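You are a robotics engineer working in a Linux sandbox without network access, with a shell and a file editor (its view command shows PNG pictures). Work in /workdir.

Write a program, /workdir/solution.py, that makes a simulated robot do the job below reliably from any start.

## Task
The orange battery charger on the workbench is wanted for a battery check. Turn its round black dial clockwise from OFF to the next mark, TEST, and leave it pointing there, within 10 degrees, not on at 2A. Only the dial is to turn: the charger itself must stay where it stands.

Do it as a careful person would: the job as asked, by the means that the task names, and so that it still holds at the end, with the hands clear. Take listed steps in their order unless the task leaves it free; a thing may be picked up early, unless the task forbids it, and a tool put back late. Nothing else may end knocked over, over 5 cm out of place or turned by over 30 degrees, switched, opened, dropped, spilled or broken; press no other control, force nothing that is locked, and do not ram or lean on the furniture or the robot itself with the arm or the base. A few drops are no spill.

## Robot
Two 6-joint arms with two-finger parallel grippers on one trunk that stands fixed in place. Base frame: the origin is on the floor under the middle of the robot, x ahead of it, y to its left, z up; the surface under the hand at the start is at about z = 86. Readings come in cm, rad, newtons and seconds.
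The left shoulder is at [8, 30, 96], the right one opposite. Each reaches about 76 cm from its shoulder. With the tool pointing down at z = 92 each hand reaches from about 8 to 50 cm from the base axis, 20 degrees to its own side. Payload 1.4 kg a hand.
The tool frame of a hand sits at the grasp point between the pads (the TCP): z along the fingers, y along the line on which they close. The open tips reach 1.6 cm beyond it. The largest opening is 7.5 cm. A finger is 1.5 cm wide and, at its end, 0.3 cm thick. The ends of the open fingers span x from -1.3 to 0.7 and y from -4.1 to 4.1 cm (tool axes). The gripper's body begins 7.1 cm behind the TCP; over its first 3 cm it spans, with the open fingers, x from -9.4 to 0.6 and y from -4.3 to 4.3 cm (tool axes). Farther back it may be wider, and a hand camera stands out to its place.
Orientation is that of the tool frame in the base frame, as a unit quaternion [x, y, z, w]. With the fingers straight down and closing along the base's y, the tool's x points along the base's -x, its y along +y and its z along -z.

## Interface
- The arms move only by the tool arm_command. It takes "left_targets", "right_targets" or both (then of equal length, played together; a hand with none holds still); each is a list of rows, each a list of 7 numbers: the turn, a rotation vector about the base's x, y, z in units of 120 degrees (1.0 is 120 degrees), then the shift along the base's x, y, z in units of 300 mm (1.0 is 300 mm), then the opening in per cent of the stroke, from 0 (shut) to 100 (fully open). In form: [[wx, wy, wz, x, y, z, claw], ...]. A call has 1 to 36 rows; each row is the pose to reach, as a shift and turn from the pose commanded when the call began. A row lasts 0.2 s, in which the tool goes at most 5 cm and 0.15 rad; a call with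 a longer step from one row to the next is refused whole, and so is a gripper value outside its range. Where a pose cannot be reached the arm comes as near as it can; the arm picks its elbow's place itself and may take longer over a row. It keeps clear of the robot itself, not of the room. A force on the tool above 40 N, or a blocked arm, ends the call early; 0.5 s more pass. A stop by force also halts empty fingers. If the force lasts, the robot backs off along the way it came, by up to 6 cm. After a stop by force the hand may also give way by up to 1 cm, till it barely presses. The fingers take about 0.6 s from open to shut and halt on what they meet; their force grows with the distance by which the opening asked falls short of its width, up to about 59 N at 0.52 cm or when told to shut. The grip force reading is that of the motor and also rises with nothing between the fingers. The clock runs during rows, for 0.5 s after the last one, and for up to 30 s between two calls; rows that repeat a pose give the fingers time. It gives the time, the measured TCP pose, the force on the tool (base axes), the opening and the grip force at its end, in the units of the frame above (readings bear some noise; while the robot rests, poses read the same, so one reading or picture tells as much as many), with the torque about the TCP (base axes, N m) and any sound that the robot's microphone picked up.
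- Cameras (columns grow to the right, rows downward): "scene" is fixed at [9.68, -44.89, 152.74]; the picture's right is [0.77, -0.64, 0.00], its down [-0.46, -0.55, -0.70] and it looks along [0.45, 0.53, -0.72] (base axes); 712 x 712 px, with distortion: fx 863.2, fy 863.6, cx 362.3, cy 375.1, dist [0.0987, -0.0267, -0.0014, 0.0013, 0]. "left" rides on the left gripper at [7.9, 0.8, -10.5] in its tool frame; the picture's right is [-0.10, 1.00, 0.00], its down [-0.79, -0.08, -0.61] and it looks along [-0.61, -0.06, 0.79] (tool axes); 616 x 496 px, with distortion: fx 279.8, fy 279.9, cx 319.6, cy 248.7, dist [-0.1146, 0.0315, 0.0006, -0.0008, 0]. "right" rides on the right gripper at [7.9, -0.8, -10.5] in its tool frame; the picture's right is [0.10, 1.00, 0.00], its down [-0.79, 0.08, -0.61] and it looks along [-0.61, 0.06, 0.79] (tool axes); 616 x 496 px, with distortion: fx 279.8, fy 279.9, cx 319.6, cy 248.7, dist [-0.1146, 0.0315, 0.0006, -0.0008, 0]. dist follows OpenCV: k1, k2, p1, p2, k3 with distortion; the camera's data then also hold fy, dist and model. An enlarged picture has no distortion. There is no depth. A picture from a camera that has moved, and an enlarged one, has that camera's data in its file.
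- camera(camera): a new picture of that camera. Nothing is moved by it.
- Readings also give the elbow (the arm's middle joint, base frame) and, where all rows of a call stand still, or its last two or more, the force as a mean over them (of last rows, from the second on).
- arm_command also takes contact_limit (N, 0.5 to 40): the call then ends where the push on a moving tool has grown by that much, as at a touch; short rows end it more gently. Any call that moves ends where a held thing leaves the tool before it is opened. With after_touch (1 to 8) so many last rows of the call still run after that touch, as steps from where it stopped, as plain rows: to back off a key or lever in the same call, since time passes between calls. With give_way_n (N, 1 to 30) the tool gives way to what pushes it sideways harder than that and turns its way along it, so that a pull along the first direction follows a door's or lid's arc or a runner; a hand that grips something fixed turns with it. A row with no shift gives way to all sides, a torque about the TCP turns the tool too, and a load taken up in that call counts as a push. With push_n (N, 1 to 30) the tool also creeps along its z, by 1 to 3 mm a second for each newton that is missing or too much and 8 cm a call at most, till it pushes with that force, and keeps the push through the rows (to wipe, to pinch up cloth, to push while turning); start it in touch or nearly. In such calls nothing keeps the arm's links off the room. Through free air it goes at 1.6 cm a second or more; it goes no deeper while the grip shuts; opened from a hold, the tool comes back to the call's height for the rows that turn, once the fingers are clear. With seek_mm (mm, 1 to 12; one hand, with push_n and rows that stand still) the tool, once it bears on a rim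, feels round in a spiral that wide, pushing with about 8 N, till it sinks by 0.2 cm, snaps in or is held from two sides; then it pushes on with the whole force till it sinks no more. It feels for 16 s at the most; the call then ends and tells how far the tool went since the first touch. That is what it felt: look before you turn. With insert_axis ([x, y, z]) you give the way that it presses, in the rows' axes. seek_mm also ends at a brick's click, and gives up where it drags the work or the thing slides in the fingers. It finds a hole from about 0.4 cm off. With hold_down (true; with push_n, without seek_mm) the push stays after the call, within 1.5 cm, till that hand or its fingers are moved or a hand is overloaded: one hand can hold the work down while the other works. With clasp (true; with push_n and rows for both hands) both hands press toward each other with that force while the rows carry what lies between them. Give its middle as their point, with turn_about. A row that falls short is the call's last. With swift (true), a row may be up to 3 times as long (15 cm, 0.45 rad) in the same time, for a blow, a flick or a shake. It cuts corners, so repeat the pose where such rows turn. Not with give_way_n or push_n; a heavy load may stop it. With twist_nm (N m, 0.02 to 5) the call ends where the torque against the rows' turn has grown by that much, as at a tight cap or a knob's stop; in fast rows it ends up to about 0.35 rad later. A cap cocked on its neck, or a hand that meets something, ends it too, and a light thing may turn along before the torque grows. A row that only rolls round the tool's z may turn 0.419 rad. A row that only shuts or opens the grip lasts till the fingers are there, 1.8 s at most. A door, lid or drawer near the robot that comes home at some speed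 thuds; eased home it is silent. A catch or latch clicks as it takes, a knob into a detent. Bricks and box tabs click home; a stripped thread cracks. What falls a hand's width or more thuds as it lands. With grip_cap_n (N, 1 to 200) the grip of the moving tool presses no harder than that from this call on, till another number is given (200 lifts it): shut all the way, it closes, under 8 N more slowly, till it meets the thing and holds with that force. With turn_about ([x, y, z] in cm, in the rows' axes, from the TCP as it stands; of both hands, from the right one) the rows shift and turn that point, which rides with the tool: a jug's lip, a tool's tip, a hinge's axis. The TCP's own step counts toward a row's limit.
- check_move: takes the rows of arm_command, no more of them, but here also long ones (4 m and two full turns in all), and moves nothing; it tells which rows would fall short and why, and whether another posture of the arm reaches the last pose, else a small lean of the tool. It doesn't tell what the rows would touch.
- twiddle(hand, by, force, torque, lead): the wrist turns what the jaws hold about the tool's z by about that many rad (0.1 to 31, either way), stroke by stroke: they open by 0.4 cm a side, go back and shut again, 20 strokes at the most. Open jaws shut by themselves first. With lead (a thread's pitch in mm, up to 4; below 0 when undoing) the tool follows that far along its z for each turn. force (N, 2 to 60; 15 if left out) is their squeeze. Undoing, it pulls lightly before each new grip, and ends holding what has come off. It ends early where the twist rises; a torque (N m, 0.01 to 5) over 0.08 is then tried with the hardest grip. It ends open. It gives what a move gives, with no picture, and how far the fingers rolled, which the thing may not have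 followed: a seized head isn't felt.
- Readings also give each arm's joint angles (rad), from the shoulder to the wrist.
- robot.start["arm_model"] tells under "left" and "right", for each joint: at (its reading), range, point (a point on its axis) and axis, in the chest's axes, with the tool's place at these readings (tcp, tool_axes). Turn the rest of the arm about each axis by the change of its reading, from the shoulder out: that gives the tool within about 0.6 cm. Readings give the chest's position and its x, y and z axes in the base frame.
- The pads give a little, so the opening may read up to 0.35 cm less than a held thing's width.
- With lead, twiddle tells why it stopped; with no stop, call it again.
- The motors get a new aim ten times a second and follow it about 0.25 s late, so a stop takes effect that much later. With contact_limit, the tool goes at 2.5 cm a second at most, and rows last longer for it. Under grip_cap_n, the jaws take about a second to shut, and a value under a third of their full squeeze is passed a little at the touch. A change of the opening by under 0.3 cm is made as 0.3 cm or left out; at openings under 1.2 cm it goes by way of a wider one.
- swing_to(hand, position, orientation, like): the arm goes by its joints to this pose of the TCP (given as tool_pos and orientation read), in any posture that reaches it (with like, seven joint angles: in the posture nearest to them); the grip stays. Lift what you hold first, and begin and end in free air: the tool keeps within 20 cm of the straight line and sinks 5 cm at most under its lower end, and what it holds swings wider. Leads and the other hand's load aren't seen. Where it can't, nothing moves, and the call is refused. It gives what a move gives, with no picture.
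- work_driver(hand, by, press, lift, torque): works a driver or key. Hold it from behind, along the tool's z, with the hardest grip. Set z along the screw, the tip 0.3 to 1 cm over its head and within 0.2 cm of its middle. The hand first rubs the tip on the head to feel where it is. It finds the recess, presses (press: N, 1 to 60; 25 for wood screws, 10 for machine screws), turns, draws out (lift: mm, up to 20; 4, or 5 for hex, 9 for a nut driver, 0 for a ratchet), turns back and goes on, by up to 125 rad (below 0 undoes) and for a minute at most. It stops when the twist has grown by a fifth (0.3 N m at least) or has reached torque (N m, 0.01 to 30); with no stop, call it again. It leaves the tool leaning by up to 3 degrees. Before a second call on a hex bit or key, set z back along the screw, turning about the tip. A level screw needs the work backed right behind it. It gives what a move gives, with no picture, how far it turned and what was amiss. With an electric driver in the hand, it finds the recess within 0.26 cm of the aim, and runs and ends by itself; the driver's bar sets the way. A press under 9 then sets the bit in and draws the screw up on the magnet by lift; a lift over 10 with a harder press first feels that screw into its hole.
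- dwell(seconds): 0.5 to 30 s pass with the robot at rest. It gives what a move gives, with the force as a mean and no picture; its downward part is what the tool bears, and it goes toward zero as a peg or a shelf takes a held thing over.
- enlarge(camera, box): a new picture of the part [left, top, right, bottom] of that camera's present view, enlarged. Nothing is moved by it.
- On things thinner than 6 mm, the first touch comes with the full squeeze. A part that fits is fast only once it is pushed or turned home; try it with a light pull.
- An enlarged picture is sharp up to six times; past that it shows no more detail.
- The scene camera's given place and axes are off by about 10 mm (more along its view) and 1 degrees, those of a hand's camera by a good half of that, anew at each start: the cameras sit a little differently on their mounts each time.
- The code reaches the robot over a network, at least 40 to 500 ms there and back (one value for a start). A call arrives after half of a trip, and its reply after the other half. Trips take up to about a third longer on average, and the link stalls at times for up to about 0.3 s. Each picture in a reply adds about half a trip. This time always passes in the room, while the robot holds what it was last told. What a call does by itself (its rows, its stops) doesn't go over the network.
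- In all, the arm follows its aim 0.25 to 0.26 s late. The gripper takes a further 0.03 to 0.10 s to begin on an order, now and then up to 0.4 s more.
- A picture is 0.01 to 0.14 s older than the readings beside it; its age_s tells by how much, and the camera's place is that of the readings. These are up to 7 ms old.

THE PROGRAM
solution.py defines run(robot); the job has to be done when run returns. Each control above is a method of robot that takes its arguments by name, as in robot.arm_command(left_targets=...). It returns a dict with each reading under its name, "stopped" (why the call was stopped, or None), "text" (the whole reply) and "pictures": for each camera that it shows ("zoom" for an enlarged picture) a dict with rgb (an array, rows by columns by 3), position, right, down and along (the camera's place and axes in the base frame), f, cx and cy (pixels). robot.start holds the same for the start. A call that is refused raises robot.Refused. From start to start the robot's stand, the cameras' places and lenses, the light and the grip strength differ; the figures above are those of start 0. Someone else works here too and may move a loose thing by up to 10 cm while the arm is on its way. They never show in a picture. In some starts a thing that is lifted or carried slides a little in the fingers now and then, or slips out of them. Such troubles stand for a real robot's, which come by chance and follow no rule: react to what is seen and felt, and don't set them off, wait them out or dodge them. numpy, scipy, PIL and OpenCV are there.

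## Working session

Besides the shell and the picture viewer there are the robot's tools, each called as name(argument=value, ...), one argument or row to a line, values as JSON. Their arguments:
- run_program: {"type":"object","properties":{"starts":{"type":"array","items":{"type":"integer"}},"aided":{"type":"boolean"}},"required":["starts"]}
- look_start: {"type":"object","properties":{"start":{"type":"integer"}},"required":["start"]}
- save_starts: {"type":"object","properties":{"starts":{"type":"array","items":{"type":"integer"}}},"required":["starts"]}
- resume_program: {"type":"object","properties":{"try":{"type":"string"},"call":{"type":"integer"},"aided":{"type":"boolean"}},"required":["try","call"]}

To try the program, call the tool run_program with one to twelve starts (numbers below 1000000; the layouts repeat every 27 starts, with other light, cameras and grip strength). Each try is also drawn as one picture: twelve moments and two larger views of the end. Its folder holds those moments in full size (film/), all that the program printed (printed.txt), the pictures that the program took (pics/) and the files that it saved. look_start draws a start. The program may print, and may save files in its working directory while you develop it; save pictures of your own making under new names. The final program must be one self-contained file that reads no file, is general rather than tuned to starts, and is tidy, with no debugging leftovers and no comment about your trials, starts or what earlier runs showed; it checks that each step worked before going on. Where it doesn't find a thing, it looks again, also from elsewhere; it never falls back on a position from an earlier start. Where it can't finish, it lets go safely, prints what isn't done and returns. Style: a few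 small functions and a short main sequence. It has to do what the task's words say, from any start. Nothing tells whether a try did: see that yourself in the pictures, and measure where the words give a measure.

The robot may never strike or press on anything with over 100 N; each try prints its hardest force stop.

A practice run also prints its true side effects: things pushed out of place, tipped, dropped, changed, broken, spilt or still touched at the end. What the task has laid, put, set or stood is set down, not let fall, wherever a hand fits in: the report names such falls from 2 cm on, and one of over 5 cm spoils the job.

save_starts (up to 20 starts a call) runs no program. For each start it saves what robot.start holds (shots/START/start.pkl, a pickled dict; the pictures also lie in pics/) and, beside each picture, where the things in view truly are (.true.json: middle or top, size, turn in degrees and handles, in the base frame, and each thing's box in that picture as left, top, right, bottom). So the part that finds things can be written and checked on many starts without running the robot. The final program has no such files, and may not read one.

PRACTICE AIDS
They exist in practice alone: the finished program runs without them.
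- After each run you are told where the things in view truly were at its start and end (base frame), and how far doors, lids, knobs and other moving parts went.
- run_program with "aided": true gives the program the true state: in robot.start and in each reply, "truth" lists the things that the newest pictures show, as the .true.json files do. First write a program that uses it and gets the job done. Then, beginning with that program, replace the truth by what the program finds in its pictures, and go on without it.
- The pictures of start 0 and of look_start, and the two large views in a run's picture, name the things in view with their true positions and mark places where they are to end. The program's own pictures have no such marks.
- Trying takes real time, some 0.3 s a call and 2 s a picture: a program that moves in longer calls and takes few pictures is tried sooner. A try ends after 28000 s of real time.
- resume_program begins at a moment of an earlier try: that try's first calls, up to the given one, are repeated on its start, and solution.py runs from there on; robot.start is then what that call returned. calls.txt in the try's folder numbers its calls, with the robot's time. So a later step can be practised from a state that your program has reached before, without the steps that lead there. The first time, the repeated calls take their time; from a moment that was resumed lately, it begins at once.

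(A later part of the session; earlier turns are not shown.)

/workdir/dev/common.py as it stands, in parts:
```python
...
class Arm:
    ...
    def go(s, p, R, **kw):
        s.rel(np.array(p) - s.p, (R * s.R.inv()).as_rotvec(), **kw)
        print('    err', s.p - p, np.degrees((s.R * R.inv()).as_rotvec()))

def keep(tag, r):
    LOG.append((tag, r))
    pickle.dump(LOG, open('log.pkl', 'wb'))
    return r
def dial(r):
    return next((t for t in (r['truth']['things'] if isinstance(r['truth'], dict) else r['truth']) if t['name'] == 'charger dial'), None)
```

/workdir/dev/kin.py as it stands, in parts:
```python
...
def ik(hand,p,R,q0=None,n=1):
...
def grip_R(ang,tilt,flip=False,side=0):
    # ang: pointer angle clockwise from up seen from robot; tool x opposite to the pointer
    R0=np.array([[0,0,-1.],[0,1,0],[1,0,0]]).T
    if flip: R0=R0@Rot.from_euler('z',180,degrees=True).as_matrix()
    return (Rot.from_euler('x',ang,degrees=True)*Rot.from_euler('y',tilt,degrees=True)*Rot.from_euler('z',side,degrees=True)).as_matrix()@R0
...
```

View /tmp/g.png

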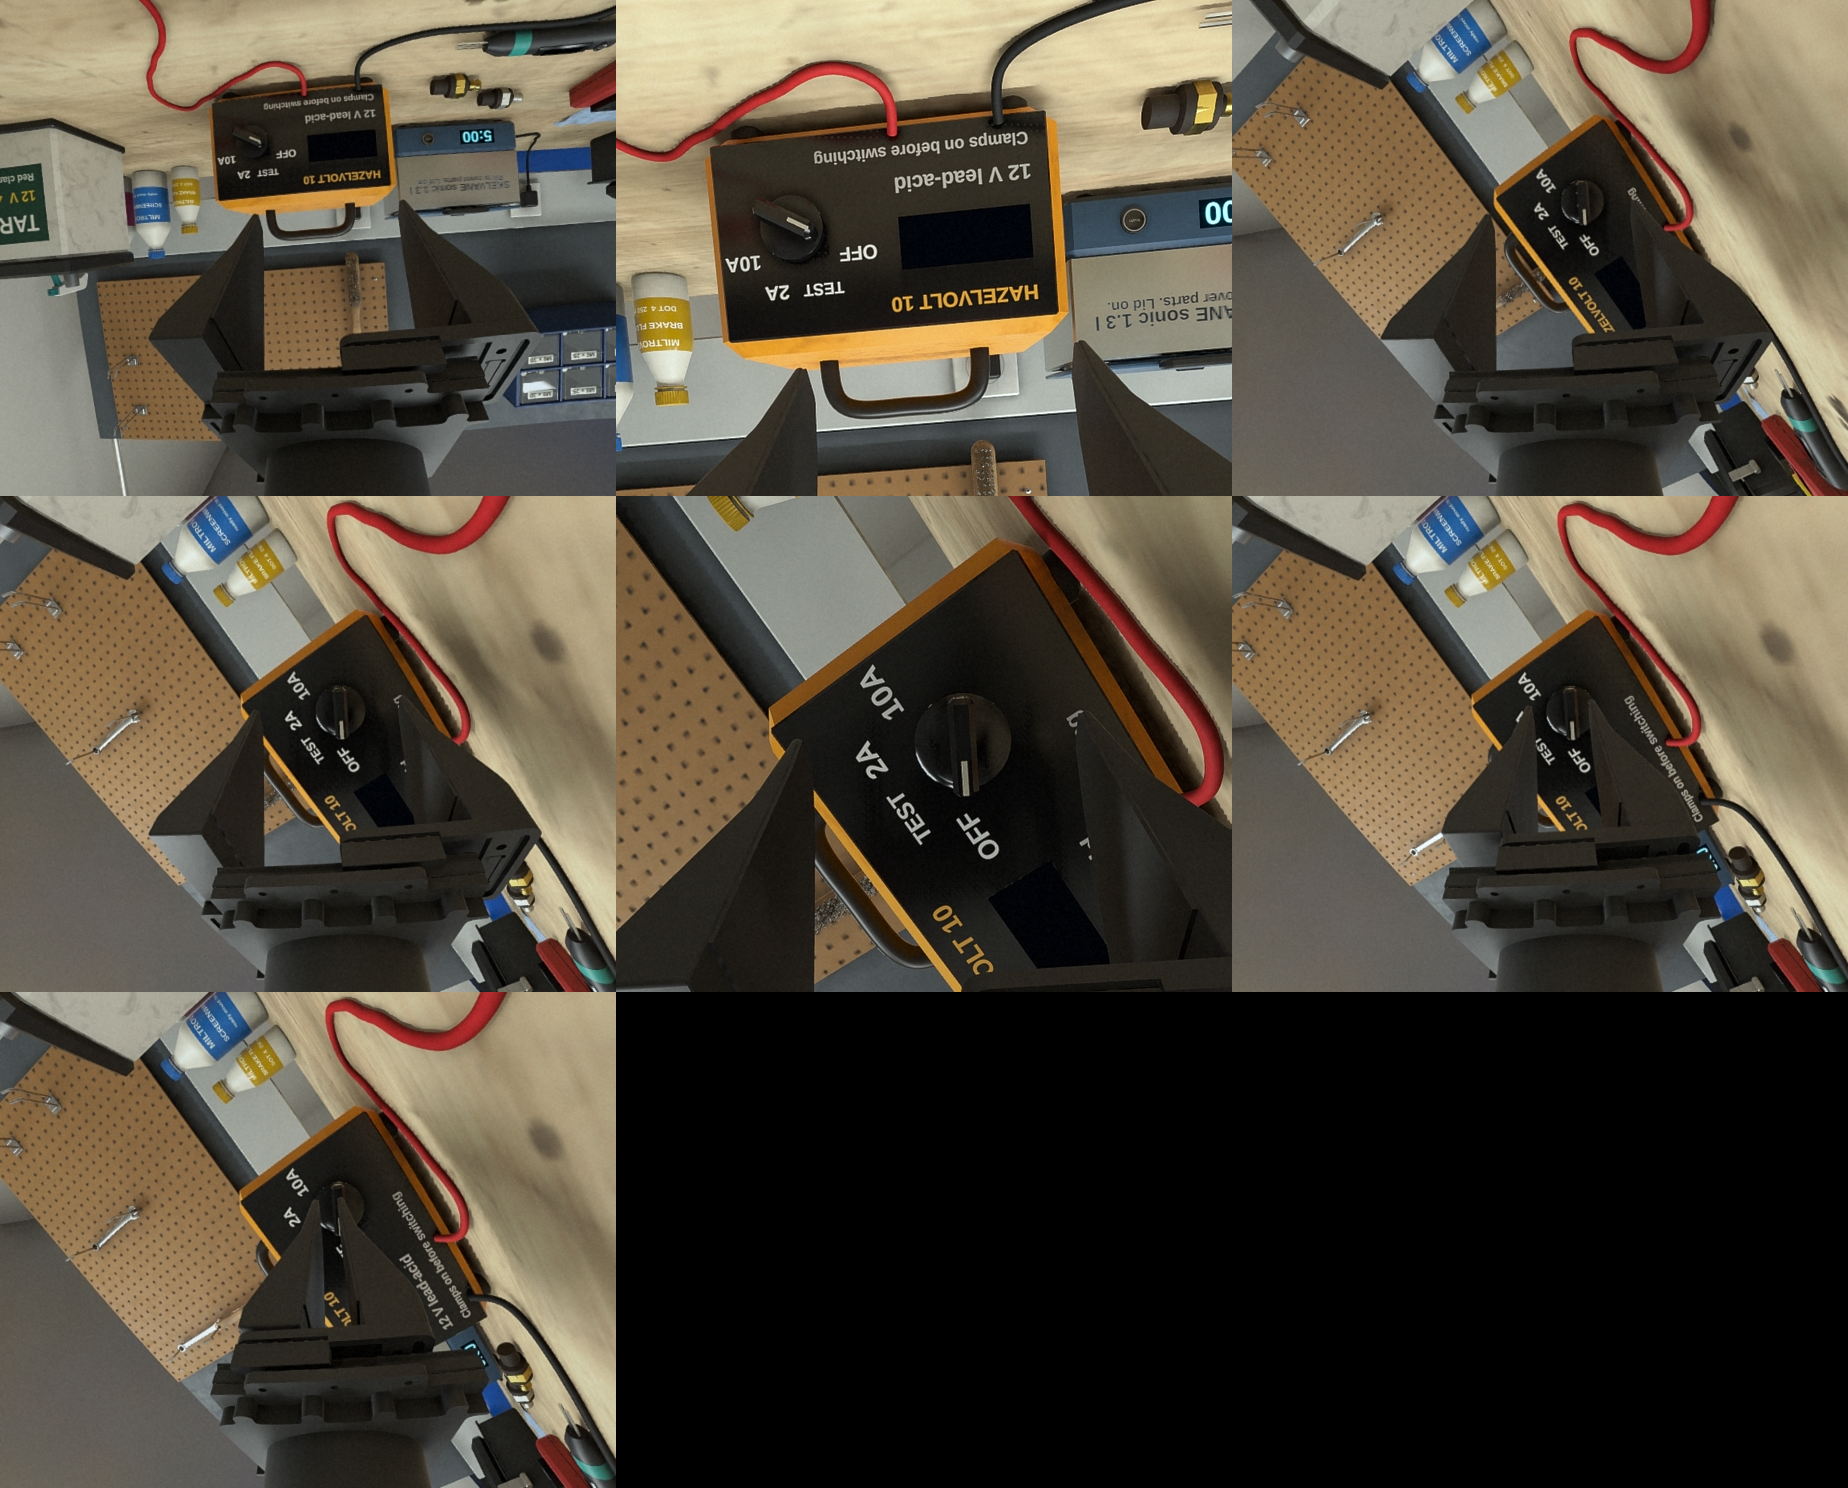

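```bash
cd /workdir && python3 -c "
import pickle,numpy as np,cv2
for hand in ['left','right']:
  ims=[]
  for i in range(27):
    s=pickle.load(open(f'shots/{i}/start.pkl','rb'))
    im=s['pictures'][hand]['rgb'][:,:,::-1].copy()
    im=im[150:300,180:460].copy()
    cv2.putText(im,str(i),(5,20),0,.7,(0,255,0),2)
    ims.append(im)
  ims.append(ims[0]*0)
  cv2.imwrite(f'/tmp/{hand}.png',np.vstack([np.hstack(ims[r*4:r*4+4]) for r in range(7)]))
cv2.imwrite('/tmp/g.png',np.hstack([cv2.imread('/tmp/left.png'),cv2.imread('/tmp/right.png')]))
"
```

```text
(no output)
```

View /tmp/g.png

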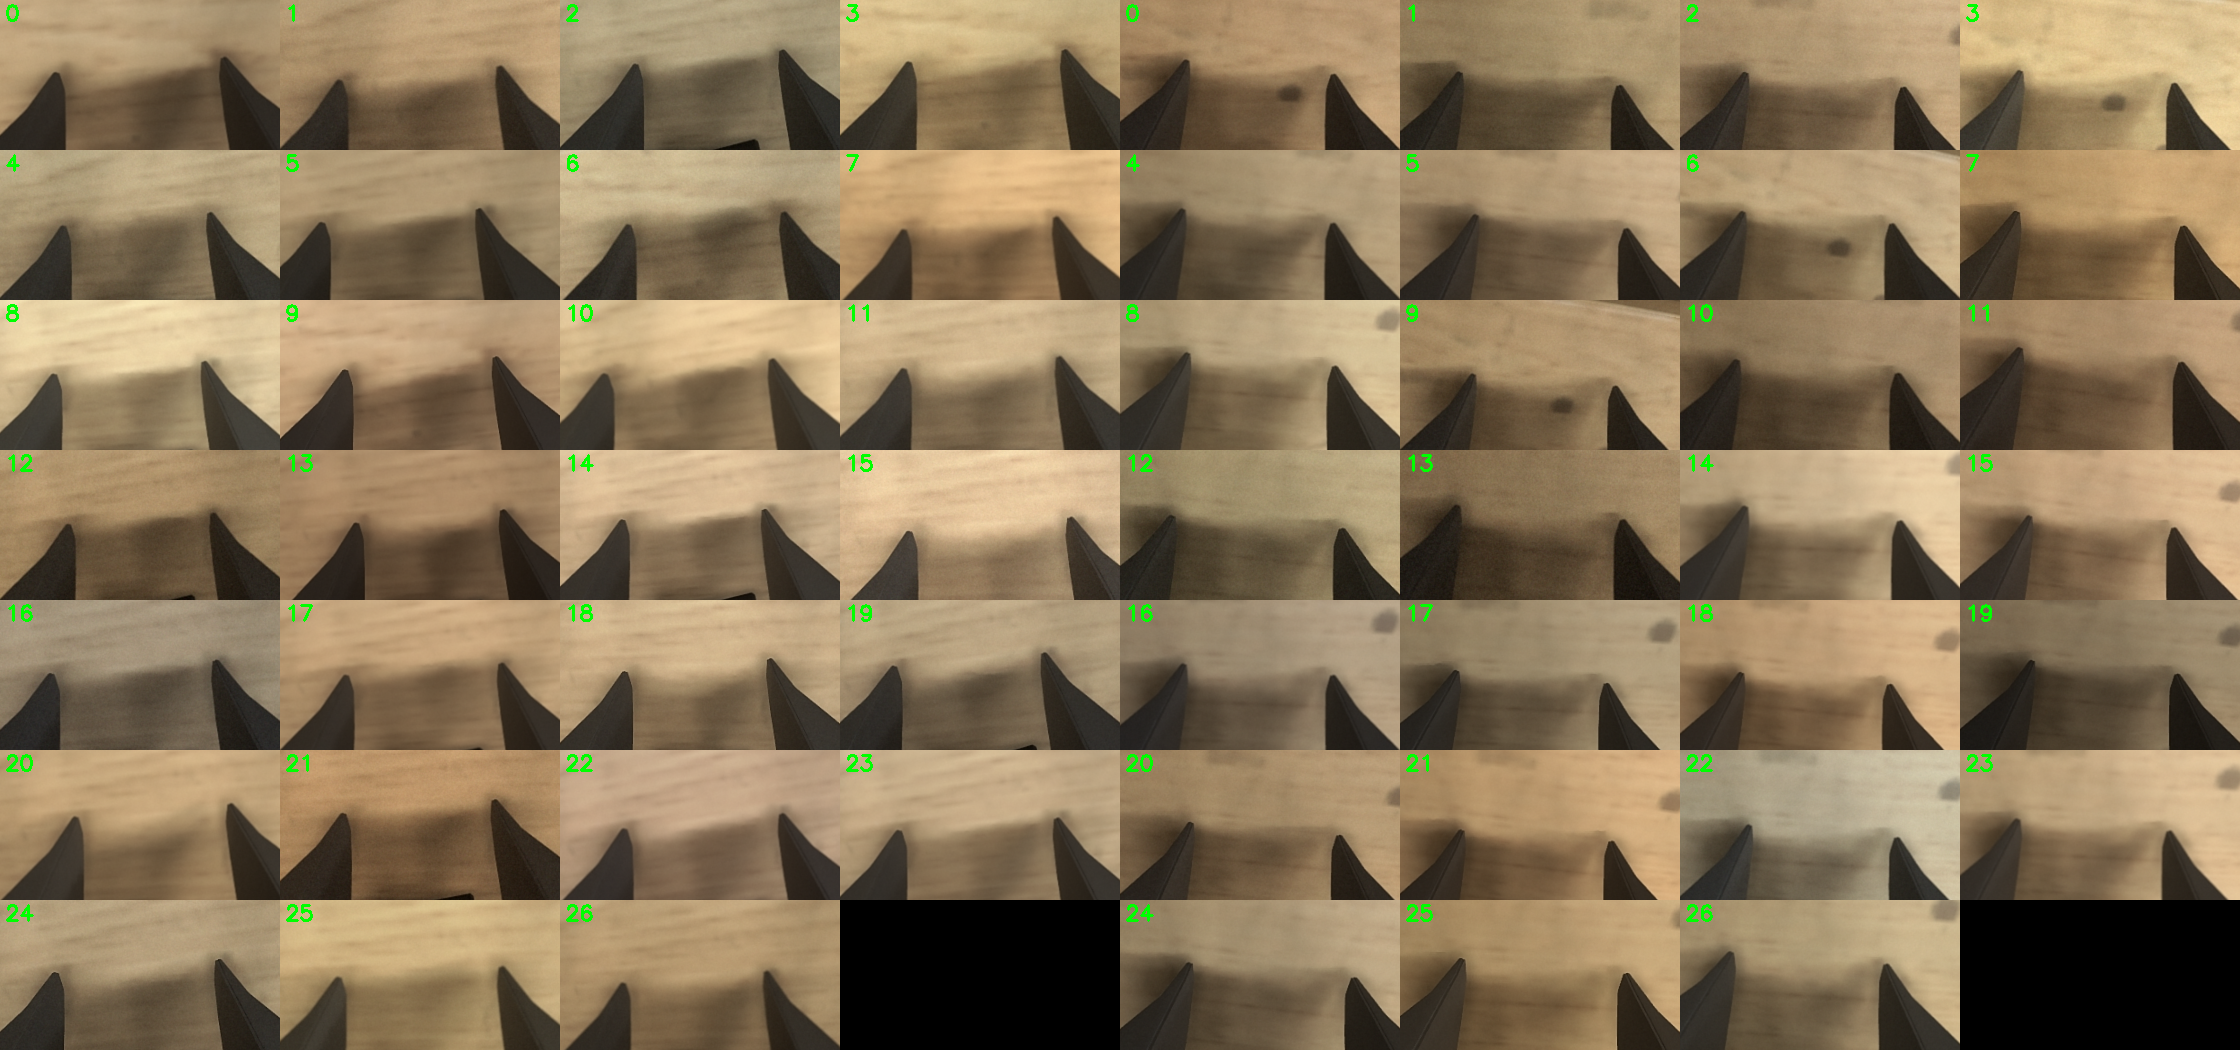

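```bash
cd /workdir/dev && cat > reach.py <<'EOF'
from kin import *
np.set_printoptions(precision=2,suppress=True,linewidth=200)
for piv in [(73.2,-5.1,92.9),(68.2,4.9,92.9),(68.2,0,92.9)]:
  for hand in ['left','right']:
    for tilt in [18,22,25,28]:
      out=[]
      for ang in [-60,-20,-14]:
        R=grip_R(ang,tilt)
        tip=np.array(piv)+[-1.3,0,0]
        p=tip-R@[0.5,0,1.6]
        q,e=ik(hand,p,R)
        cam=p+R@[7.9,0.8 if hand=='left' else -0.8,-10.5]
        out.append(f'{ang}: elbow {q[3]:.2f} e {e:.1f} camz {cam[2]:.1f}')
      print(piv,hand,tilt,*out,sep=' | ')
EOF
python3 reach.py
```

```text
(73.2, -5.1, 92.9) | left | 18 | -60: elbow 1.06 e 0.0 camz 90.6 | -20: elbow 0.56 e 0.0 camz 89.5 | -14: elbow 0.24 e 0.0 camz 89.5
(73.2, -5.1, 92.9) | left | 22 | -60: elbow 1.03 e 0.0 camz 91.0 | -20: elbow 0.24 e 0.2 camz 90.4 | -14: elbow 0.24 e 0.7 camz 90.4
(73.2, -5.1, 92.9) | left | 25 | -60: elbow 0.99 e 0.0 camz 91.4 | -20: elbow 0.24 e 0.7 camz 91.1 | -14: elbow 0.24 e 1.3 camz 91.2
(73.2, -5.1, 92.9) | left | 28 | -60: elbow 0.95 e 0.0 camz 91.8 | -20: elbow 0.24 e 1.3 camz 91.8 | -14: elbow 0.24 e 1.9 camz 91.9
(73.2, -5.1, 92.9) | right | 18 | -60: elbow 0.44 e 0.0 camz 91.9 | -20: elbow 0.82 e 0.0 camz 90.1 | -14: elbow 0.87 e 0.0 camz 89.9
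(73.2, -5.1, 92.9) | right | 22 | -60: elbow 0.24 e 0.8 camz 92.4 | -20: elbow 0.58 e 0.0 camz 91.0 | -14: elbow 0.68 e 0.0 camz 90.8
(73.2, -5.1, 92.9) | right | 25 | -60: elbow 0.24 e 1.6 camz 92.8 | -20: elbow 0.24 e 0.2 camz 91.7 | -14: elbow 0.39 e 0.0 camz 91.5
(73.2, -5.1, 92.9) | right | 28 | -60: elbow 0.24 e 2.4 camz 93.2 | -20: elbow 0.24 e 1.0 camz 92.4 | -14: elbow 0.24 e 0.7 camz 92.3
(68.2, 4.9, 92.9) | left | 18 | -60: elbow 1.69 e 0.0 camz 90.6 | -20: elbow 1.49 e 0.0 camz 89.5 | -14: elbow 1.45 e 0.0 camz 89.5
(68.2, 4.9, 92.9) | left | 22 | -60: elbow 1.66 e 0.0 camz 91.0 | -20: elbow 1.42 e 0.0 camz 90.4 | -14: elbow 1.38 e 0.0 camz 90.4
(68.2, 4.9, 92.9) | left | 25 | -60: elbow 1.63 e 0.0 camz 91.4 | -20: elbow 1.36 e 0.0 camz 91.1 | -14: elbow 1.31 e 0.0 camz 91.2
(68.2, 4.9, 92.9) | left | 28 | -60: elbow 1.59 e 0.0 camz 91.8 | -20: elbow 1.30 e 0.0 camz 91.8 | -14: elbow 1.24 e 0.0 camz 91.9
(68.2, 4.9, 92.9) | right | 18 | -60: elbow 0.24 e 1.7 camz 91.9 | -20: elbow 0.44 e 0.0 camz 90.1 | -14: elbow 0.61 e 0.0 camz 89.9
(68.2, 4.9, 92.9) | right | 22 | -60: elbow 0.24 e 2.7 camz 92.4 | -20: elbow 0.24 e 0.8 camz 91.0 | -14: elbow 0.24 e 0.3 camz 90.8
(68.2, 4.9, 92.9) | right | 25 | -60: elbow 0.24 e 3.5 camz 92.8 | -20: elbow 0.24 e 1.5 camz 91.7 | -14: elbow 0.24 e 1.1 camz 91.5
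(68.2, 4.9, 92.9) | right | 28 | -60: elbow 0.24 e 4.3 camz 93.2 | -20: elbow 0.24 e 2.3 camz 92.4 | -14: elbow 0.24 e 1.8 camz 92.3
(68.2, 0, 92.9) | left | 18 | -60: elbow 1.57 e 0.0 camz 90.6 | -20: elbow 1.33 e 0.0 camz 89.5 | -14: elbow 1.28 e 0.0 camz 89.5
(68.2, 0, 92.9) | left | 22 | -60: elbow 1.55 e 0.0 camz 91.0 | -20: elbow 1.26 e 0.0 camz 90.4 | -14: elbow 1.20 e 0.0 camz 90.4
(68.2, 0, 92.9) | left | 25 | -60: elbow 1.52 e 0.0 camz 91.4 | -20: elbow 1.19 e 0.0 camz 91.1 | -14: elbow 1.12 e 0.0 camz 91.2
(68.2, 0, 92.9) | left | 28 | -60: elbow 1.49 e 0.0 camz 91.8 | -20: elbow 1.12 e 0.0 camz 91.8 | -14: elbow 1.04 e 0.0 camz 91.9
(68.2, 0, 92.9) | right | 18 | -60: elbow 0.64 e 0.0 camz 91.9 | -20: elbow 0.97 e 0.0 camz 90.1 | -14: elbow 1.02 e 0.0 camz 89.9
(68.2, 0, 92.9) | right | 22 | -60: elbow 0.24 e 0.3 camz 92.4 | -20: elbow 0.79 e 0.0 camz 91.0 | -14: elbow 0.87 e 0.0 camz 90.8
(68.2, 0, 92.9) | right | 25 | -60: elbow 0.24 e 1.1 camz 92.8 | -20: elbow 0.59 e 0.0 camz 91.7 | -14: elbow 0.71 e 0.0 camz 91.5
(68.2, 0, 92.9) | right | 28 | -60: elbow 0.24 e 2.0 camz 93.2 | -20: elbow 0.24 e 0.3 camz 92.4 | -14: elbow 0.45 e 0.0 camz 92.3
```

```bash
cd /workdir && cat dev/common.py > solution.py && cat >> solution.py <<'EOF'

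def box_of(robot, pic, pts, m=8):
    C = np.array([pic['right'], pic['down'], pic['along']])
    c = (np.array(pts) - pic['position']) @ C.T
    uv = c[:, :2] / c[:, 2:] * 279.8 + [319.6, 248.7]
    return [int(v) for v in (*np.maximum(uv.min(0) - m, 0), *np.minimum(uv.max(0) + m, [616, 496]))]

def run(robot):
    D = np.array(dial(robot.start)['pivot'])
    keep('start', {k: v for k, v in robot.start.items() if k != 'pictures'})
    L = Arm(robot, 'left')
    L.go(L.p + [0, 0, 10], L.R, tag='up')
    keep('up', L.r)
    keep('tips', robot.enlarge(camera='left', box=[200, 170, 440, 280]))
    L.go([48, 10, 104], grip_R(0, 30), tag='look')
    keep('look', L.r)
    r = keep('wide', robot.enlarge(camera='left', box=[0, 0, 616, 280]))
    face = D + np.array([[0, -7, -8], [0, 17, -8], [0, 17, 9], [0, -7, 9]])
    keep('face', robot.enlarge(camera='left', box=box_of(robot, r['pictures']['zoom'], face)))
    L.go(D + [-10, 0, 3], grip_R(-60, 18), tag='pre')
    L.go(D + [-7, 0, 0.5], grip_R(-60, 18), tag='pre')
    keep('pre', L.r)
    keep('close', robot.enlarge(camera='left', box=[200, 90, 460, 330]))
EOF
```

```text
(no output)
```

run_program(
  starts=[0,1,2,3,4,5,7,12,13,15,16,22],
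  aided=true,
)

```text
start 0: the program ran to its end; ended at 8 s after 8 calls; force stops 0; side effects: none; picture: runs/004_start0/film.png
truly, at the start (base frame, cm): charger dial middle [72.3, -5.1, 92.9], turned to -60.0 degrees (shut -60.0, open 60.0); black charger clamp middle [54.0, 23.6, 86.9], turned -90.0 degrees; red charger clamp middle [56.0, -18.4, 86.9], turned -90.0 degrees; black charger lead middle [65.2, 22.1, 86.4]; right workbench drawer middle [61.1, -40.5, 73.5], slid to 0.0 (shut 0.0, open 56.5); test pen key middle [68.5, 29.5, 88.0], slid to -0.0 (shut 0.0, open 0.2); brake fluid test pen middle [68.5, 23.4, 87.0], turned -90.0 degrees; yellow bolt tub middle [67.0, -43.0, 88.8], turned -90.0 degrees; relay tester key middle [70.8, 41.0, 89.0], slid to -0.0 (shut 0.0, open 0.2); middle workbench drawer middle [61.1, 10.0, 73.5], slid to 0.0 (shut 0.0, open 56.5); red charger lead middle [68.8, -9.4, 86.4]; relay tester middle [74.0, 41.0, 87.9], turned -90.0 degrees; brass hose union middle [76.0, 19.1, 87.2], turned -90.0 degrees; fuse tester key middle [70.8, 53.0, 89.0], slid to -0.0 (shut 0.0, open 0.2); left workbench drawer middle [61.1, 60.5, 73.5], slid to 0.0 (shut 0.0, open 56.5); breather valve middle [80.0, 27.1, 87.2], turned -90.0 degrees
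truly, at the end (base frame, cm): charger dial middle [72.3, -5.1, 92.9], turned to -60.0 degrees (shut -60.0, open 60.0); red charger lead middle [68.8, -9.4, 86.4]; battery charger middle [80.9, 0.0, 95.2], turned -90.0 degrees; red charger clamp middle [56.0, -18.4, 86.9], turned -90.0 degrees; middle workbench drawer middle [61.1, 10.0, 73.5], slid to 0.0 (shut 0.0, open 56.5); brass hose union middle [76.0, 19.1, 87.2], turned -90.0 degrees; right workbench drawer middle [61.1, -40.5, 73.5], slid to 0.0 (shut 0.0, open 56.5); black charger lead middle [65.2, 22.1, 86.4]; yellow bolt tub middle [67.0, -43.0, 88.8], turned -90.0 degrees; brake fluid test pen middle [68.5, 23.4, 87.0], turned -90.0 degrees; black charger clamp middle [54.0, 23.6, 86.9], turned -90.0 degrees; bath start key middle [89.7, 20.0, 89.2], slid to -0.0 (shut 0.0, open 0.2); test pen key middle [68.5, 29.5, 88.0], slid to -0.0 (shut 0.0, open 0.2); breather valve middle [80.0, 27.1, 87.2], turned -90.0 degrees; battery charger cord middle [100.4, 7.2, 88.2]; car battery middle [80.0, -43.0, 97.0], turned -90.0 degrees
truly, parts that move: charger dial turns from -60 (shut) to 60 (open) degrees: -60 at the start, -60 to -60 on the way, -60 at the end; right workbench drawer slides from 0 (shut) to 565 (open) mm: 0 at the start, 0 to 0 on the way, 0 at the end; test pen key slides from 0 (shut) to 2 (open) mm: -0 at the start, -0 to -0 on the way, -0 at the end; relay tester key slides from 0 (shut) to 2 (open) mm: -0 at the start, -0 to -0 on the way, -0 at the end; middle workbench drawer slides from 0 (shut) to 565 (open) mm: 0 at the start, 0 to 0 on the way, 0 at the end; fuse tester key slides from 0 (shut) to 2 (open) mm: -0 at the start, -0 to -0 on the way, -0 at the end; left workbench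 drawer slides from 0 (shut) to 565 (open) mm: 0 at the start, 0 to 0 on the way, 0 at the end; bath start key slides from 0 (shut) to 2 (open) mm: -0 at the start, -0 to -0 on the way, -0 at the end
up t 1.4 p [39.66 30.14 98.16] F [0.4, -0.1, -1.9] T [-0.02, -0.06, 0.01] gap 7.49 0.2 q [-0.002, 0.438, 0.0, 1.285, 1.429, 1.571, -0.005] stop None []
    err [-0.13  0.01 -0.51] [0.  0.8 0. ]
look t 4.0 p [ 48.24   9.93 104.84] F [0.8, -0.9, 1.6] T [-0.03, 0.05, -0.02] gap 7.49 0.0 q [0.59, 0.098, 0.0, 1.77, 0.291, 2.073, 0.318] stop None []
    err [ 0.24 -0.07  0.84] [-0.4  -0.93 -0.23]
pre t 6.8 p [62.84 -4.79 95.61] F [-6.8, 4.9, 1.5] T [0.1, 0.06, -0.04] gap 7.49 0.1 q [0.564, 0.803, 0.0, 1.529, -0.586, 1.862, 1.107] stop None []
    err [-0.36  0.31 -0.29] [0.78 0.44 0.16]
pre t 7.9 p [66.04 -5.34 93.94] F [-6.5, 3.2, 1.3] T [-0.01, -0.09, 0.02] gap 7.49 0.1 q [0.538, 0.951, 0.0, 1.353, -0.588, 1.827, 1.107] stop None []
    err [-0.16 -0.24  0.54] [-0.27 -0.87 -0.15]

start 1: the program ran to its end; ended at 9 s after 8 calls; force stops 0; side effects: none; picture: runs/004_start1/film.png
truly, at the start (base frame, cm): charger dial middle [67.3, 4.9, 92.9], turned to -60.0 degrees (shut -60.0, open 60.0); black charger clamp middle [49.0, 33.6, 86.9], turned -90.0 degrees; black charger lead middle [60.2, 32.1, 86.4]; yellow bolt tub middle [62.0, -33.0, 88.8], turned -90.0 degrees; brake fluid test pen middle [63.5, 33.4, 87.0], turned -90.0 degrees; red charger clamp middle [51.0, -8.4, 86.9], turned -90.0 degrees; test pen key middle [63.5, 39.5, 88.0], slid to -0.0 (shut 0.0, open 0.2); brass hose union middle [71.0, 29.1, 87.2], turned -90.0 degrees; relay tester key middle [65.8, 51.0, 89.0], slid to -0.0 (shut 0.0, open 0.2); breather valve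 middle [75.0, 37.1, 87.2], turned -90.0 degrees; relay tester middle [69.0, 51.0, 87.9], turned -90.0 degrees; car battery middle [75.0, -33.0, 97.0], turned -90.0 degrees; red charger lead middle [63.8, 0.6, 86.4]; steel bolt dish middle [69.0, -55.0, 87.7], turned -90.0 degrees; battery charger middle [75.9, 10.0, 95.2], turned -90.0 degrees; fuse tester key middle [65.8, 63.0, 89.0], slid to -0.0 (shut 0.0, open 0.2)
truly, at the end (base frame, cm): charger dial middle [67.3, 4.9, 92.9], turned to -60.0 degrees (shut -60.0, open 60.0); red charger lead middle [63.8, 0.6, 86.4]; battery charger middle [75.9, 10.0, 95.2], turned -90.0 degrees; red charger clamp middle [51.0, -8.4, 86.9], turned -90.0 degrees; yellow bolt tub middle [62.0, -33.0, 88.8], turned -90.0 degrees; brass hose union middle [71.0, 29.1, 87.2], turned -90.0 degrees; black charger lead middle [60.2, 32.1, 86.4]; brake fluid test pen middle [63.5, 33.4, 87.0], turned -90.0 degrees; black charger clamp middle [49.0, 33.6, 86.9], turned -90.0 degrees; breather valve middle [75.0, 37.1, 87.2], turned -90.0 degrees; battery charger cord middle [95.4, 17.2, 88.2]; car battery middle [75.0, -33.0, 97.0], turned -90.0 degrees; steel bolt dish middle [69.0, -55.0, 87.7], turned -90.0 degrees; ultrasonic bath middle [92.5, 35.0, 93.5], turned -90.0 degrees; bath lid middle [92.0, 35.0, 101.6], turned to -0.0 degrees (shut 0.0, open 100.0)
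truly, parts that move: charger dial turns from -60 (shut) to 60 (open) degrees: -60 at the start, -60 to -60 on the way, -60 at the end; test pen key slides from 0 (shut) to 2 (open) mm: -0 at the start, -0 to -0 on the way, -0 at the end; relay tester key slides from 0 (shut) to 2 (open) mm: -0 at the start, -0 to -0 on the way, -0 at the end; fuse tester key slides from 0 (shut) to 2 (open) mm: -0 at the start, -0 to -0 on the way, -0 at the end; bath start key slides from 0 (shut) to 2 (open) mm: -0 at the start, -0 to -0 on the way, -0 at the end; bath lid turns from 0 (shut) to 100 (open) degrees: -0 at the start, -0 to -0 on the way, -0 at the end
up t 1.4 p [39.72 29.82 98.15] F [0.0, 0.3, -1.7] T [-0.01, -0.06, -0.04] gap 7.5 0.0 q [0.002, 0.433, 0.0, 1.292, 1.421, 1.564, -0.003] stop None []
    err [-0.11 -0.04 -0.45] [ 0.12  0.57 -0.  ]
look t 4.4 p [ 48.28  10.02 104.6 ] F [0.8, -0.2, 2.5] T [0.02, 0.06, -0.01] gap 7.5 0.0 q [0.585, 0.101, 0.0, 1.766, 0.3, 2.065, 0.321] stop None []
    err [0.28 0.02 0.6 ] [-0.45 -0.26 -0.13]
pre t 7.5 p [57.81  4.95 95.97] F [-2.8, 0.6, 1.2] T [0.08, 0.05, 0.01] gap 7.5 0.1 q [0.431, 0.52, 0.0, 2.032, -0.82, 1.735, 1.082] stop None []
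    err [-0.39  0.05  0.07] [0.74 0.02 0.4 ]
pre t 8.7 p [60.98  5.03 93.3 ] F [-4.4, 1.7, 0.4] T [0.06, 0.07, 0.0] gap 7.5 0.0 q [0.394, 0.67, 0.0, 1.904, -0.841, 1.689, 1.087] stop None []
    err [-0.22  0.13 -0.1 ] [ 0.16  0.36 -0.08]

start 2: the program ran to its end; ended at 8 s after 8 calls; force stops 0; side effects: none; picture: runs/004_start2/film.png
truly, at the start (base frame, cm): charger dial middle [67.3, -0.1, 92.9], turned to -60.0 degrees (shut -60.0, open 60.0); black charger clamp middle [49.0, 28.6, 86.9], turned -90.0 degrees; red charger clamp middle [51.0, -13.4, 86.9], turned -90.0 degrees; black charger lead middle [60.2, 27.1, 86.4]; right workbench drawer middle [56.1, -35.5, 73.5], slid to 0.0 (shut 0.0, open 56.5); yellow bolt tub middle [62.0, -38.0, 88.8], turned -90.0 degrees; brake fluid test pen middle [63.5, 28.4, 87.0], turned -90.0 degrees; test pen key middle [63.5, 34.5, 88.0], slid to -0.0 (shut 0.0, open 0.2); relay tester key middle [65.8, 46.0, 89.0], slid to -0.0 (shut 0.0, open 0.2); bench vice jaw middle [30.5, -60.0, 93.0], slid to 0.0 (shut 0.0, open 8.0); brass hose union middle [71.0, 24.1, 87.2], turned -90.0 degrees; relay tester middle [69.0, 46.0, 87.9], turned -90.0 degrees; red charger lead middle [63.8, -4.4, 86.4]; breather valve middle [75.0, 32.1, 87.2], turned -90.0 degrees; car battery middle [75.0, -38.0, 97.0], turned -90.0 degrees; fuse tester key middle [65.8, 58.0, 89.0], slid to -0.0 (shut 0.0, open 0.2)
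truly, at the end (base frame, cm): charger dial middle [67.3, -0.1, 92.9], turned to -60.0 degrees (shut -60.0, open 60.0); red charger lead middle [63.8, -4.4, 86.4]; battery charger middle [75.9, 5.0, 95.2], turned -90.0 degrees; red charger clamp middle [51.0, -13.4, 86.9], turned -90.0 degrees; right workbench drawer middle [56.1, -35.5, 73.5], slid to 0.0 (shut 0.0, open 56.5); yellow bolt tub middle [62.0, -38.0, 88.8], turned -90.0 degrees; middle workbench drawer middle [56.1, 15.0, 73.5], slid to 0.0 (shut 0.0, open 56.5); brass hose union middle [71.0, 24.1, 87.2], turned -90.0 degrees; black charger lead middle [60.2, 27.1, 86.4]; brake fluid test pen middle [63.5, 28.4, 87.0], turned -90.0 degrees; bench vice jaw middle [30.5, -60.0, 93.0], slid to 0.0 (shut 0.0, open 8.0); black charger clamp middle [49.0, 28.6, 86.9], turned -90.0 degrees; bath start key middle [84.7, 25.0, 89.2], slid to -0.0 (shut 0.0, open 0.2); test pen key middle [63.5, 34.5, 88.0], slid to -0.0 (shut 0.0, open 0.2); breather valve middle [75.0, 32.1, 87.2], turned -90.0 degrees; car battery middle [75.0, -38.0, 97.0], turned -90.0 degrees
truly, parts that move: charger dial turns from -60 (shut) to 60 (open) degrees: -60 at the start, -60 to -60 on the way, -60 at the end; right workbench drawer slides from 0 (shut) to 565 (open) mm: 0 at the start, 0 to 0 on the way, 0 at the end; test pen key slides from 0 (shut) to 2 (open) mm: -0 at the start, -0 to -0 on the way, -0 at the end; relay tester key slides from 0 (shut) to 2 (open) mm: -0 at the start, -0 to -0 on the way, -0 at the end; bench vice jaw slides from 0 (shut) to 80 (open) mm: 0 at the start, 0 to 0 on the way, 0 at the end; fuse tester key slides from 0 (shut) to 2 (open) mm: -0 at the start, -0 to -0 on the way, -0 at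 the end; bath start key slides from 0 (shut) to 2 (open) mm: -0 at the start, -0 to -0 on the way, -0 at the end; middle workbench drawer slides from 0 (shut) to 565 (open) mm: 0 at the start, 0 to 0 on the way, 0 at the end
up t 1.4 p [39.55 30.38 98.03] F [-1.2, -0.2, -2.4] T [-0.02, -0.01, 0.02] gap 7.49 0.1 q [-0.007, 0.438, 0.0, 1.292, 1.429, 1.58, -0.003] stop None []
    err [-0.15  0.08 -0.55] [0.   0.92 0.23]
look t 4.1 p [ 48.04   9.89 104.7 ] F [2.5, -1.0, 2.4] T [-0.03, 0.14, -0.08] gap 7.49 0.2 q [0.593, 0.096, 0.0, 1.772, 0.298, 2.075, 0.316] stop None []
    err [ 0.04 -0.11  0.7 ] [ 0.07 -0.67 -0.36]
pre t 7.0 p [58.01 -0.03 95.51] F [-3.7, 1.6, 1.0] T [0.08, 0.04, 0.01] gap 7.49 0.0 q [0.532, 0.597, 0.0, 1.904, -0.75, 1.833, 1.107] stop None []
    err [-0.19  0.07 -0.39] [0.74 0.86 0.39]
pre t 8.2 p [61.21 -0.09 93.68] F [-3.4, 1.0, 1.4] T [0.09, 0.05, 0.04] gap 7.49 0.1 q [0.496, 0.735, 0.0, 1.778, -0.791, 1.791, 1.105] stop None []
    err [0.01 0.01 0.28] [-0.32 -0.34  0.12]

start 3: the program ran to its end; ended at 10 s after 8 calls; force stops 0; side effects: none; picture: runs/004_start3/film.png
truly, at the start (base frame, cm): charger dial middle [72.3, -5.1, 92.9], turned to -60.0 degrees (shut -60.0, open 60.0); black charger clamp middle [54.0, 23.6, 86.9], turned -90.0 degrees; red charger clamp middle [56.0, -18.4, 86.9], turned -90.0 degrees; black charger lead middle [65.2, 22.1, 86.4]; right workbench drawer middle [61.1, -40.5, 73.5], slid to 0.0 (shut 0.0, open 56.5); test pen key middle [68.5, 29.5, 88.0], slid to -0.0 (shut 0.0, open 0.2); brake fluid test pen middle [68.5, 23.4, 87.0], turned -90.0 degrees; yellow bolt tub middle [67.0, -43.0, 88.8], turned -90.0 degrees; relay tester key middle [70.8, 41.0, 89.0], slid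 to -0.0 (shut 0.0, open 0.2); red charger lead middle [68.8, -9.4, 86.4]; relay tester middle [74.0, 41.0, 87.9], turned -90.0 degrees; brass hose union middle [76.0, 19.1, 87.2], turned -90.0 degrees; fuse tester key middle [70.8, 53.0, 89.0], slid to -0.0 (shut 0.0, open 0.2); breather valve middle [80.0, 27.1, 87.2], turned -90.0 degrees; fuse tester middle [74.0, 53.0, 87.9], turned -90.0 degrees; car battery middle [80.0, -43.0, 97.0], turned -90.0 degrees
truly, at the end (base frame, cm): charger dial middle [72.3, -5.1, 92.9], turned to -60.0 degrees (shut -60.0, open 60.0); red charger lead middle [68.8, -9.4, 86.4]; battery charger middle [80.9, 0.0, 95.2], turned -90.0 degrees; red charger clamp middle [56.0, -18.4, 86.9], turned -90.0 degrees; brass hose union middle [76.0, 19.1, 87.2], turned -90.0 degrees; black charger lead middle [65.2, 22.1, 86.4]; right workbench drawer middle [61.1, -40.5, 73.5], slid to 0.0 (shut 0.0, open 56.5); yellow bolt tub middle [67.0, -43.0, 88.8], turned -90.0 degrees; brake fluid test pen middle [68.5, 23.4, 87.0], turned -90.0 degrees; black charger clamp middle [54.0, 23.6, 86.9], turned -90.0 degrees; bath start key middle [89.7, 20.0, 89.2], slid to -0.0 (shut 0.0, open 0.2); test pen key middle [68.5, 29.5, 88.0], slid to -0.0 (shut 0.0, open 0.2); breather valve middle [80.0, 27.1, 87.2], turned -90.0 degrees; battery charger cord middle [100.4, 7.2, 88.2]; car battery middle [80.0, -43.0, 97.0], turned -90.0 degrees; ultrasonic bath middle [97.5, 25.0, 93.5], turned -90.0 degrees
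truly, parts that move: charger dial turns from -60 (shut) to 60 (open) degrees: -60 at the start, -60 to -60 on the way, -60 at the end; right workbench drawer slides from 0 (shut) to 565 (open) mm: 0 at the start, 0 to 0 on the way, 0 at the end; test pen key slides from 0 (shut) to 2 (open) mm: -0 at the start, -0 to -0 on the way, -0 at the end; relay tester key slides from 0 (shut) to 2 (open) mm: -0 at the start, -0 to -0 on the way, -0 at the end; fuse tester key slides from 0 (shut) to 2 (open) mm: -0 at the start, -0 to -0 on the way, -0 at the end; bath start key slides from 0 (shut) to 2 (open) mm: -0 at the start, -0 to -0 on the way, -0 at the end
up t 1.5 p [39.67 30.06 98.19] F [-4.3, 0.2, -4.5] T [0.02, -0.04, -0.01] gap 7.51 0.1 q [-0.005, 0.431, 0.0, 1.292, 1.422, 1.562, -0.005] stop None []
    err [-0.28  0.02 -0.52] [-0.23  0.92 -0.  ]
look t 4.7 p [ 48.22   9.96 104.19] F [3.5, -2.1, 2.1] T [-0.01, 0.11, 0.0] gap 7.51 0.0 q [0.59, 0.101, 0.0, 1.785, 0.278, 2.077, 0.318] stop None []
    err [ 0.22 -0.04  0.19] [-0.16 -0.67  0.04]
pre t 8.2 p [63.33 -4.61 96.28] F [-6.0, 3.9, 2.0] T [0.11, 0.05, 0.08] gap 7.51 0.1 q [0.559, 0.803, 0.0, 1.506, -0.572, 1.866, 1.105] stop None []
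    err [0.13 0.49 0.38] [0.69 0.01 0.7 ]
pre t 9.5 p [65.69 -5.61 93.84] F [-7.6, 3.9, 0.5] T [0.04, -0.03, 0.01] gap 7.51 0.1 q [0.545, 0.946, 0.0, 1.36, -0.583, 1.834, 1.11] stop None []
    err [-0.51 -0.51  0.44] [-0.34 -0.47 -0.28]

start 4: the program ran to its end; ended at 9 s after 8 calls; force stops 0; side effects: none; picture: runs/004_start4/film.png
truly, at the start (base frame, cm): charger dial middle [67.3, 4.9, 92.9], turned to -60.0 degrees (shut -60.0, open 60.0); black charger clamp middle [49.0, 33.6, 86.9], turned -90.0 degrees; black charger lead middle [60.2, 32.1, 86.4]; right workbench drawer middle [56.1, -30.5, 73.5], slid to 0.0 (shut 0.0, open 56.5); yellow bolt tub middle [62.0, -33.0, 88.8], turned -90.0 degrees; brake fluid test pen middle [63.5, 33.4, 87.0], turned -90.0 degrees; red charger clamp middle [51.0, -8.4, 86.9], turned -90.0 degrees; middle workbench drawer middle [56.1, 20.0, 73.5], slid to 0.0 (shut 0.0, open 56.5); test pen key middle [63.5, 39.5, 88.0], slid to -0.0 (shut 0.0, open 0.2); bench vice jaw middle [30.5, -55.0, 93.0], slid to 0.0 (shut 0.0, open 8.0); bench vice screw bar middle [23.0, -55.0, 90.6], turned to 0.0 degrees (shut 0.0, open 200.0); brass hose union middle [71.0, 29.1, 87.2], turned -90.0 degrees; relay tester key middle [65.8, 51.0, 89.0], slid to -0.0 (shut 0.0, open 0.2); blue wing bolt middle [65.7, -54.4, 87.1], turned -90.0 degrees; car battery middle [75.0, -33.0, 97.0], turned -90.0 degrees; breather valve middle [75.0, 37.1, 87.2], turned -90.0 degrees
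truly, at the end (base frame, cm): charger dial middle [67.3, 4.9, 92.9], turned to -60.0 degrees (shut -60.0, open 60.0); red charger lead middle [63.8, 0.6, 86.4]; battery charger middle [75.9, 10.0, 95.2], turned -90.0 degrees; red charger clamp middle [51.0, -8.4, 86.9], turned -90.0 degrees; right workbench drawer middle [56.1, -30.5, 73.5], slid to 0.0 (shut 0.0, open 56.5); yellow bolt tub middle [62.0, -33.0, 88.8], turned -90.0 degrees; middle workbench drawer middle [56.1, 20.0, 73.5], slid to 0.0 (shut 0.0, open 56.5); bench vice jaw middle [30.5, -55.0, 93.0], slid to 0.0 (shut 0.0, open 8.0); brass hose union middle [71.0, 29.1, 87.2], turned -90.0 degrees; black charger lead middle [60.2, 32.1, 86.4]; bench vice screw bar middle [23.0, -55.0, 90.6], turned to 0.0 degrees (shut 0.0, open 200.0); brake fluid test pen middle [63.5, 33.4, 87.0], turned -90.0 degrees; black charger clamp middle [49.0, 33.6, 86.9], turned -90.0 degrees; blue wing bolt middle [65.7, -54.4, 87.1], turned -90.0 degrees; test pen key middle [63.5, 39.5, 88.0], slid to -0.0 (shut 0.0, open 0.2); car battery middle [75.0, -33.0, 97.0], turned -90.0 degrees
truly, parts that move: charger dial turns from -60 (shut) to 60 (open) degrees: -60 at the start, -60 to -60 on the way, -60 at the end; right workbench drawer slides from 0 (shut) to 565 (open) mm: 0 at the start, 0 to 0 on the way, 0 at the end; middle workbench drawer slides from 0 (shut) to 565 (open) mm: 0 at the start, 0 to 0 on the way, 0 at the end; test pen key slides from 0 (shut) to 2 (open) mm: -0 at the start, -0 to -0 on the way, -0 at the end; bench vice jaw slides from 0 (shut) to 80 (open) mm: 0 at the start, 0 to 0 on the way, 0 at the end; bench vice screw bar turns from 0 (shut) to 200 (open) degrees: 0 at the start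, 0 to 0 on the way, 0 at the end; relay tester key slides from 0 (shut) to 2 (open) mm: -0 at the start, -0 to -0 on the way, -0 at the end; bath start key slides from 0 (shut) to 2 (open) mm: -0 at the start, -0 to -0 on the way, -0 at the end
up t 1.4 p [39.29 29.88 98.31] F [-1.4, 0.4, -2.4] T [0.01, -0.03, -0.02] gap 7.5 0.1 q [0.007, 0.442, 0.0, 1.278, 1.452, 1.576, -0.003] stop None []
    err [-0.06 -0.08 -0.65] [0.   0.92 0.  ]
look t 4.2 p [ 48.06  10.08 104.85] F [1.1, -0.8, 1.3] T [-0.04, 0.05, -0.02] gap 7.5 0.1 q [0.588, 0.089, 0.0, 1.778, 0.291, 2.072, 0.314] stop None []
    err [0.06 0.08 0.85] [-0.24 -0.93 -0.27]
pre t 7.1 p [58.04  4.72 95.96] F [-3.7, 0.6, 1.0] T [0.1, 0.05, 0.08] gap 7.5 0.0 q [0.431, 0.527, 0.0, 2.016, -0.81, 1.728, 1.087] stop None []
    err [-0.16 -0.18  0.06] [0.56 0.17 0.16]
pre t 8.3 p [61.13  5.08 93.17] F [-4.3, 2.0, 2.0] T [0.06, 0.08, 0.01] gap 7.5 0.1 q [0.394, 0.677, 0.0, 1.897, -0.843, 1.691, 1.089] stop None []
    err [-0.07  0.18 -0.23] [0.05 0.39 0.3 ]

start 5: the program ran to its end; ended at 11 s after 8 calls; force stops 0; side effects: none; picture: runs/004_start5/film.png
truly, at the start (base frame, cm): charger dial middle [67.3, -0.1, 92.9], turned to -60.0 degrees (shut -60.0, open 60.0); black charger clamp middle [49.0, 28.6, 86.9], turned -90.0 degrees; black charger lead middle [60.2, 27.1, 86.4]; red charger clamp middle [51.0, -13.4, 86.9], turned -90.0 degrees; brake fluid test pen middle [63.5, 28.4, 87.0], turned -90.0 degrees; yellow bolt tub middle [62.0, -38.0, 88.8], turned -90.0 degrees; test pen key middle [63.5, 34.5, 88.0], slid to -0.0 (shut 0.0, open 0.2); relay tester key middle [65.8, 46.0, 89.0], slid to -0.0 (shut 0.0, open 0.2); bench vice jaw middle [30.5, -60.0, 93.0],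 slid to 0.0 (shut 0.0, open 8.0); brass hose union middle [71.0, 24.1, 87.2], turned -90.0 degrees; relay tester middle [69.0, 46.0, 87.9], turned -90.0 degrees; bench vice screw bar middle [23.0, -60.0, 90.6], turned to 0.0 degrees (shut 0.0, open 200.0); red charger lead middle [63.8, -4.4, 86.4]; car battery middle [75.0, -38.0, 97.0], turned -90.0 degrees; fuse tester key middle [65.8, 58.0, 89.0], slid to -0.0 (shut 0.0, open 0.2); blue wing bolt middle [65.7, -59.4, 87.1], turned -90.0 degrees
truly, at the end (base frame, cm): charger dial middle [67.3, -0.1, 92.9], turned to -60.0 degrees (shut -60.0, open 60.0); red charger lead middle [63.8, -4.4, 86.4]; battery charger middle [75.9, 5.0, 95.2], turned -90.0 degrees; red charger clamp middle [51.0, -13.4, 86.9], turned -90.0 degrees; yellow bolt tub middle [62.0, -38.0, 88.8], turned -90.0 degrees; brass hose union middle [71.0, 24.1, 87.2], turned -90.0 degrees; black charger lead middle [60.2, 27.1, 86.4]; brake fluid test pen middle [63.5, 28.4, 87.0], turned -90.0 degrees; bench vice jaw middle [30.5, -60.0, 93.0], slid to 0.0 (shut 0.0, open 8.0); black charger clamp middle [49.0, 28.6, 86.9], turned -90.0 degrees; bench vice screw bar middle [23.0, -60.0, 90.6], turned to 0.0 degrees (shut 0.0, open 200.0); test pen key middle [63.5, 34.5, 88.0], slid to -0.0 (shut 0.0, open 0.2); car battery middle [75.0, -38.0, 97.0], turned -90.0 degrees; blue wing bolt middle [65.7, -59.4, 87.1], turned -90.0 degrees; blue wing bolt middle [67.9, -59.8, 87.1], turned -90.0 degrees; steel bolt dish middle [69.0, -60.0, 87.7], turned -90.0 degrees
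truly, parts that move: charger dial turns from -60 (shut) to 60 (open) degrees: -60 at the start, -60 to -60 on the way, -60 at the end; test pen key slides from 0 (shut) to 2 (open) mm: -0 at the start, -0 to -0 on the way, -0 at the end; relay tester key slides from 0 (shut) to 2 (open) mm: -0 at the start, -0 to -0 on the way, -0 at the end; bench vice jaw slides from 0 (shut) to 80 (open) mm: 0 at the start, 0 to 0 on the way, 0 at the end; bench vice screw bar turns from 0 (shut) to 200 (open) degrees: 0 at the start, 0 to 0 on the way, 0 at the end; fuse tester key slides from 0 (shut) to 2 (open) mm: -0 at the start, -0 to -0 on the way, -0 at the end
up t 1.6 p [39.64 29.96 98.07] F [-0.6, 0.5, -1.9] T [0.0, -0.03, 0.01] gap 7.49 0.1 q [0.005, 0.44, 0.0, 1.285, 1.429, 1.578, -0.007] stop None []
    err [-0.03 -0.04 -0.54] [ 0.    0.69 -0.11]
look t 5.0 p [ 48.09   9.98 104.7 ] F [1.6, -0.6, 1.6] T [-0.03, 0.05, -0.04] gap 7.49 0.1 q [0.59, 0.094, 0.0, 1.775, 0.295, 2.072, 0.326] stop None []
    err [ 0.09 -0.02  0.7 ] [-0.67 -0.57  0.01]
pre t 9.0 p [57.83  0.19 95.58] F [-3.8, 3.2, 0.8] T [0.1, 0.06, -0.03] gap 7.49 0.0 q [0.531, 0.586, 0.0, 1.915, -0.752, 1.833, 1.093] stop None []
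    err [-0.37  0.29 -0.32] [1.42 0.55 0.27]
pre t 10.5 p [61.35 -0.27 93.85] F [-3.5, 0.1, 2.7] T [0.08, 0.09, -0.03] gap 7.49 0.0 q [0.496, 0.737, 0.0, 1.766, -0.782, 1.789, 1.105] stop None []
    err [ 0.15 -0.17  0.45] [-0.24 -0.36 -0.08]

start 7: the program ran to its end; ended at 9 s after 8 calls; force stops 0; side effects: none; picture: runs/004_start7/film.png
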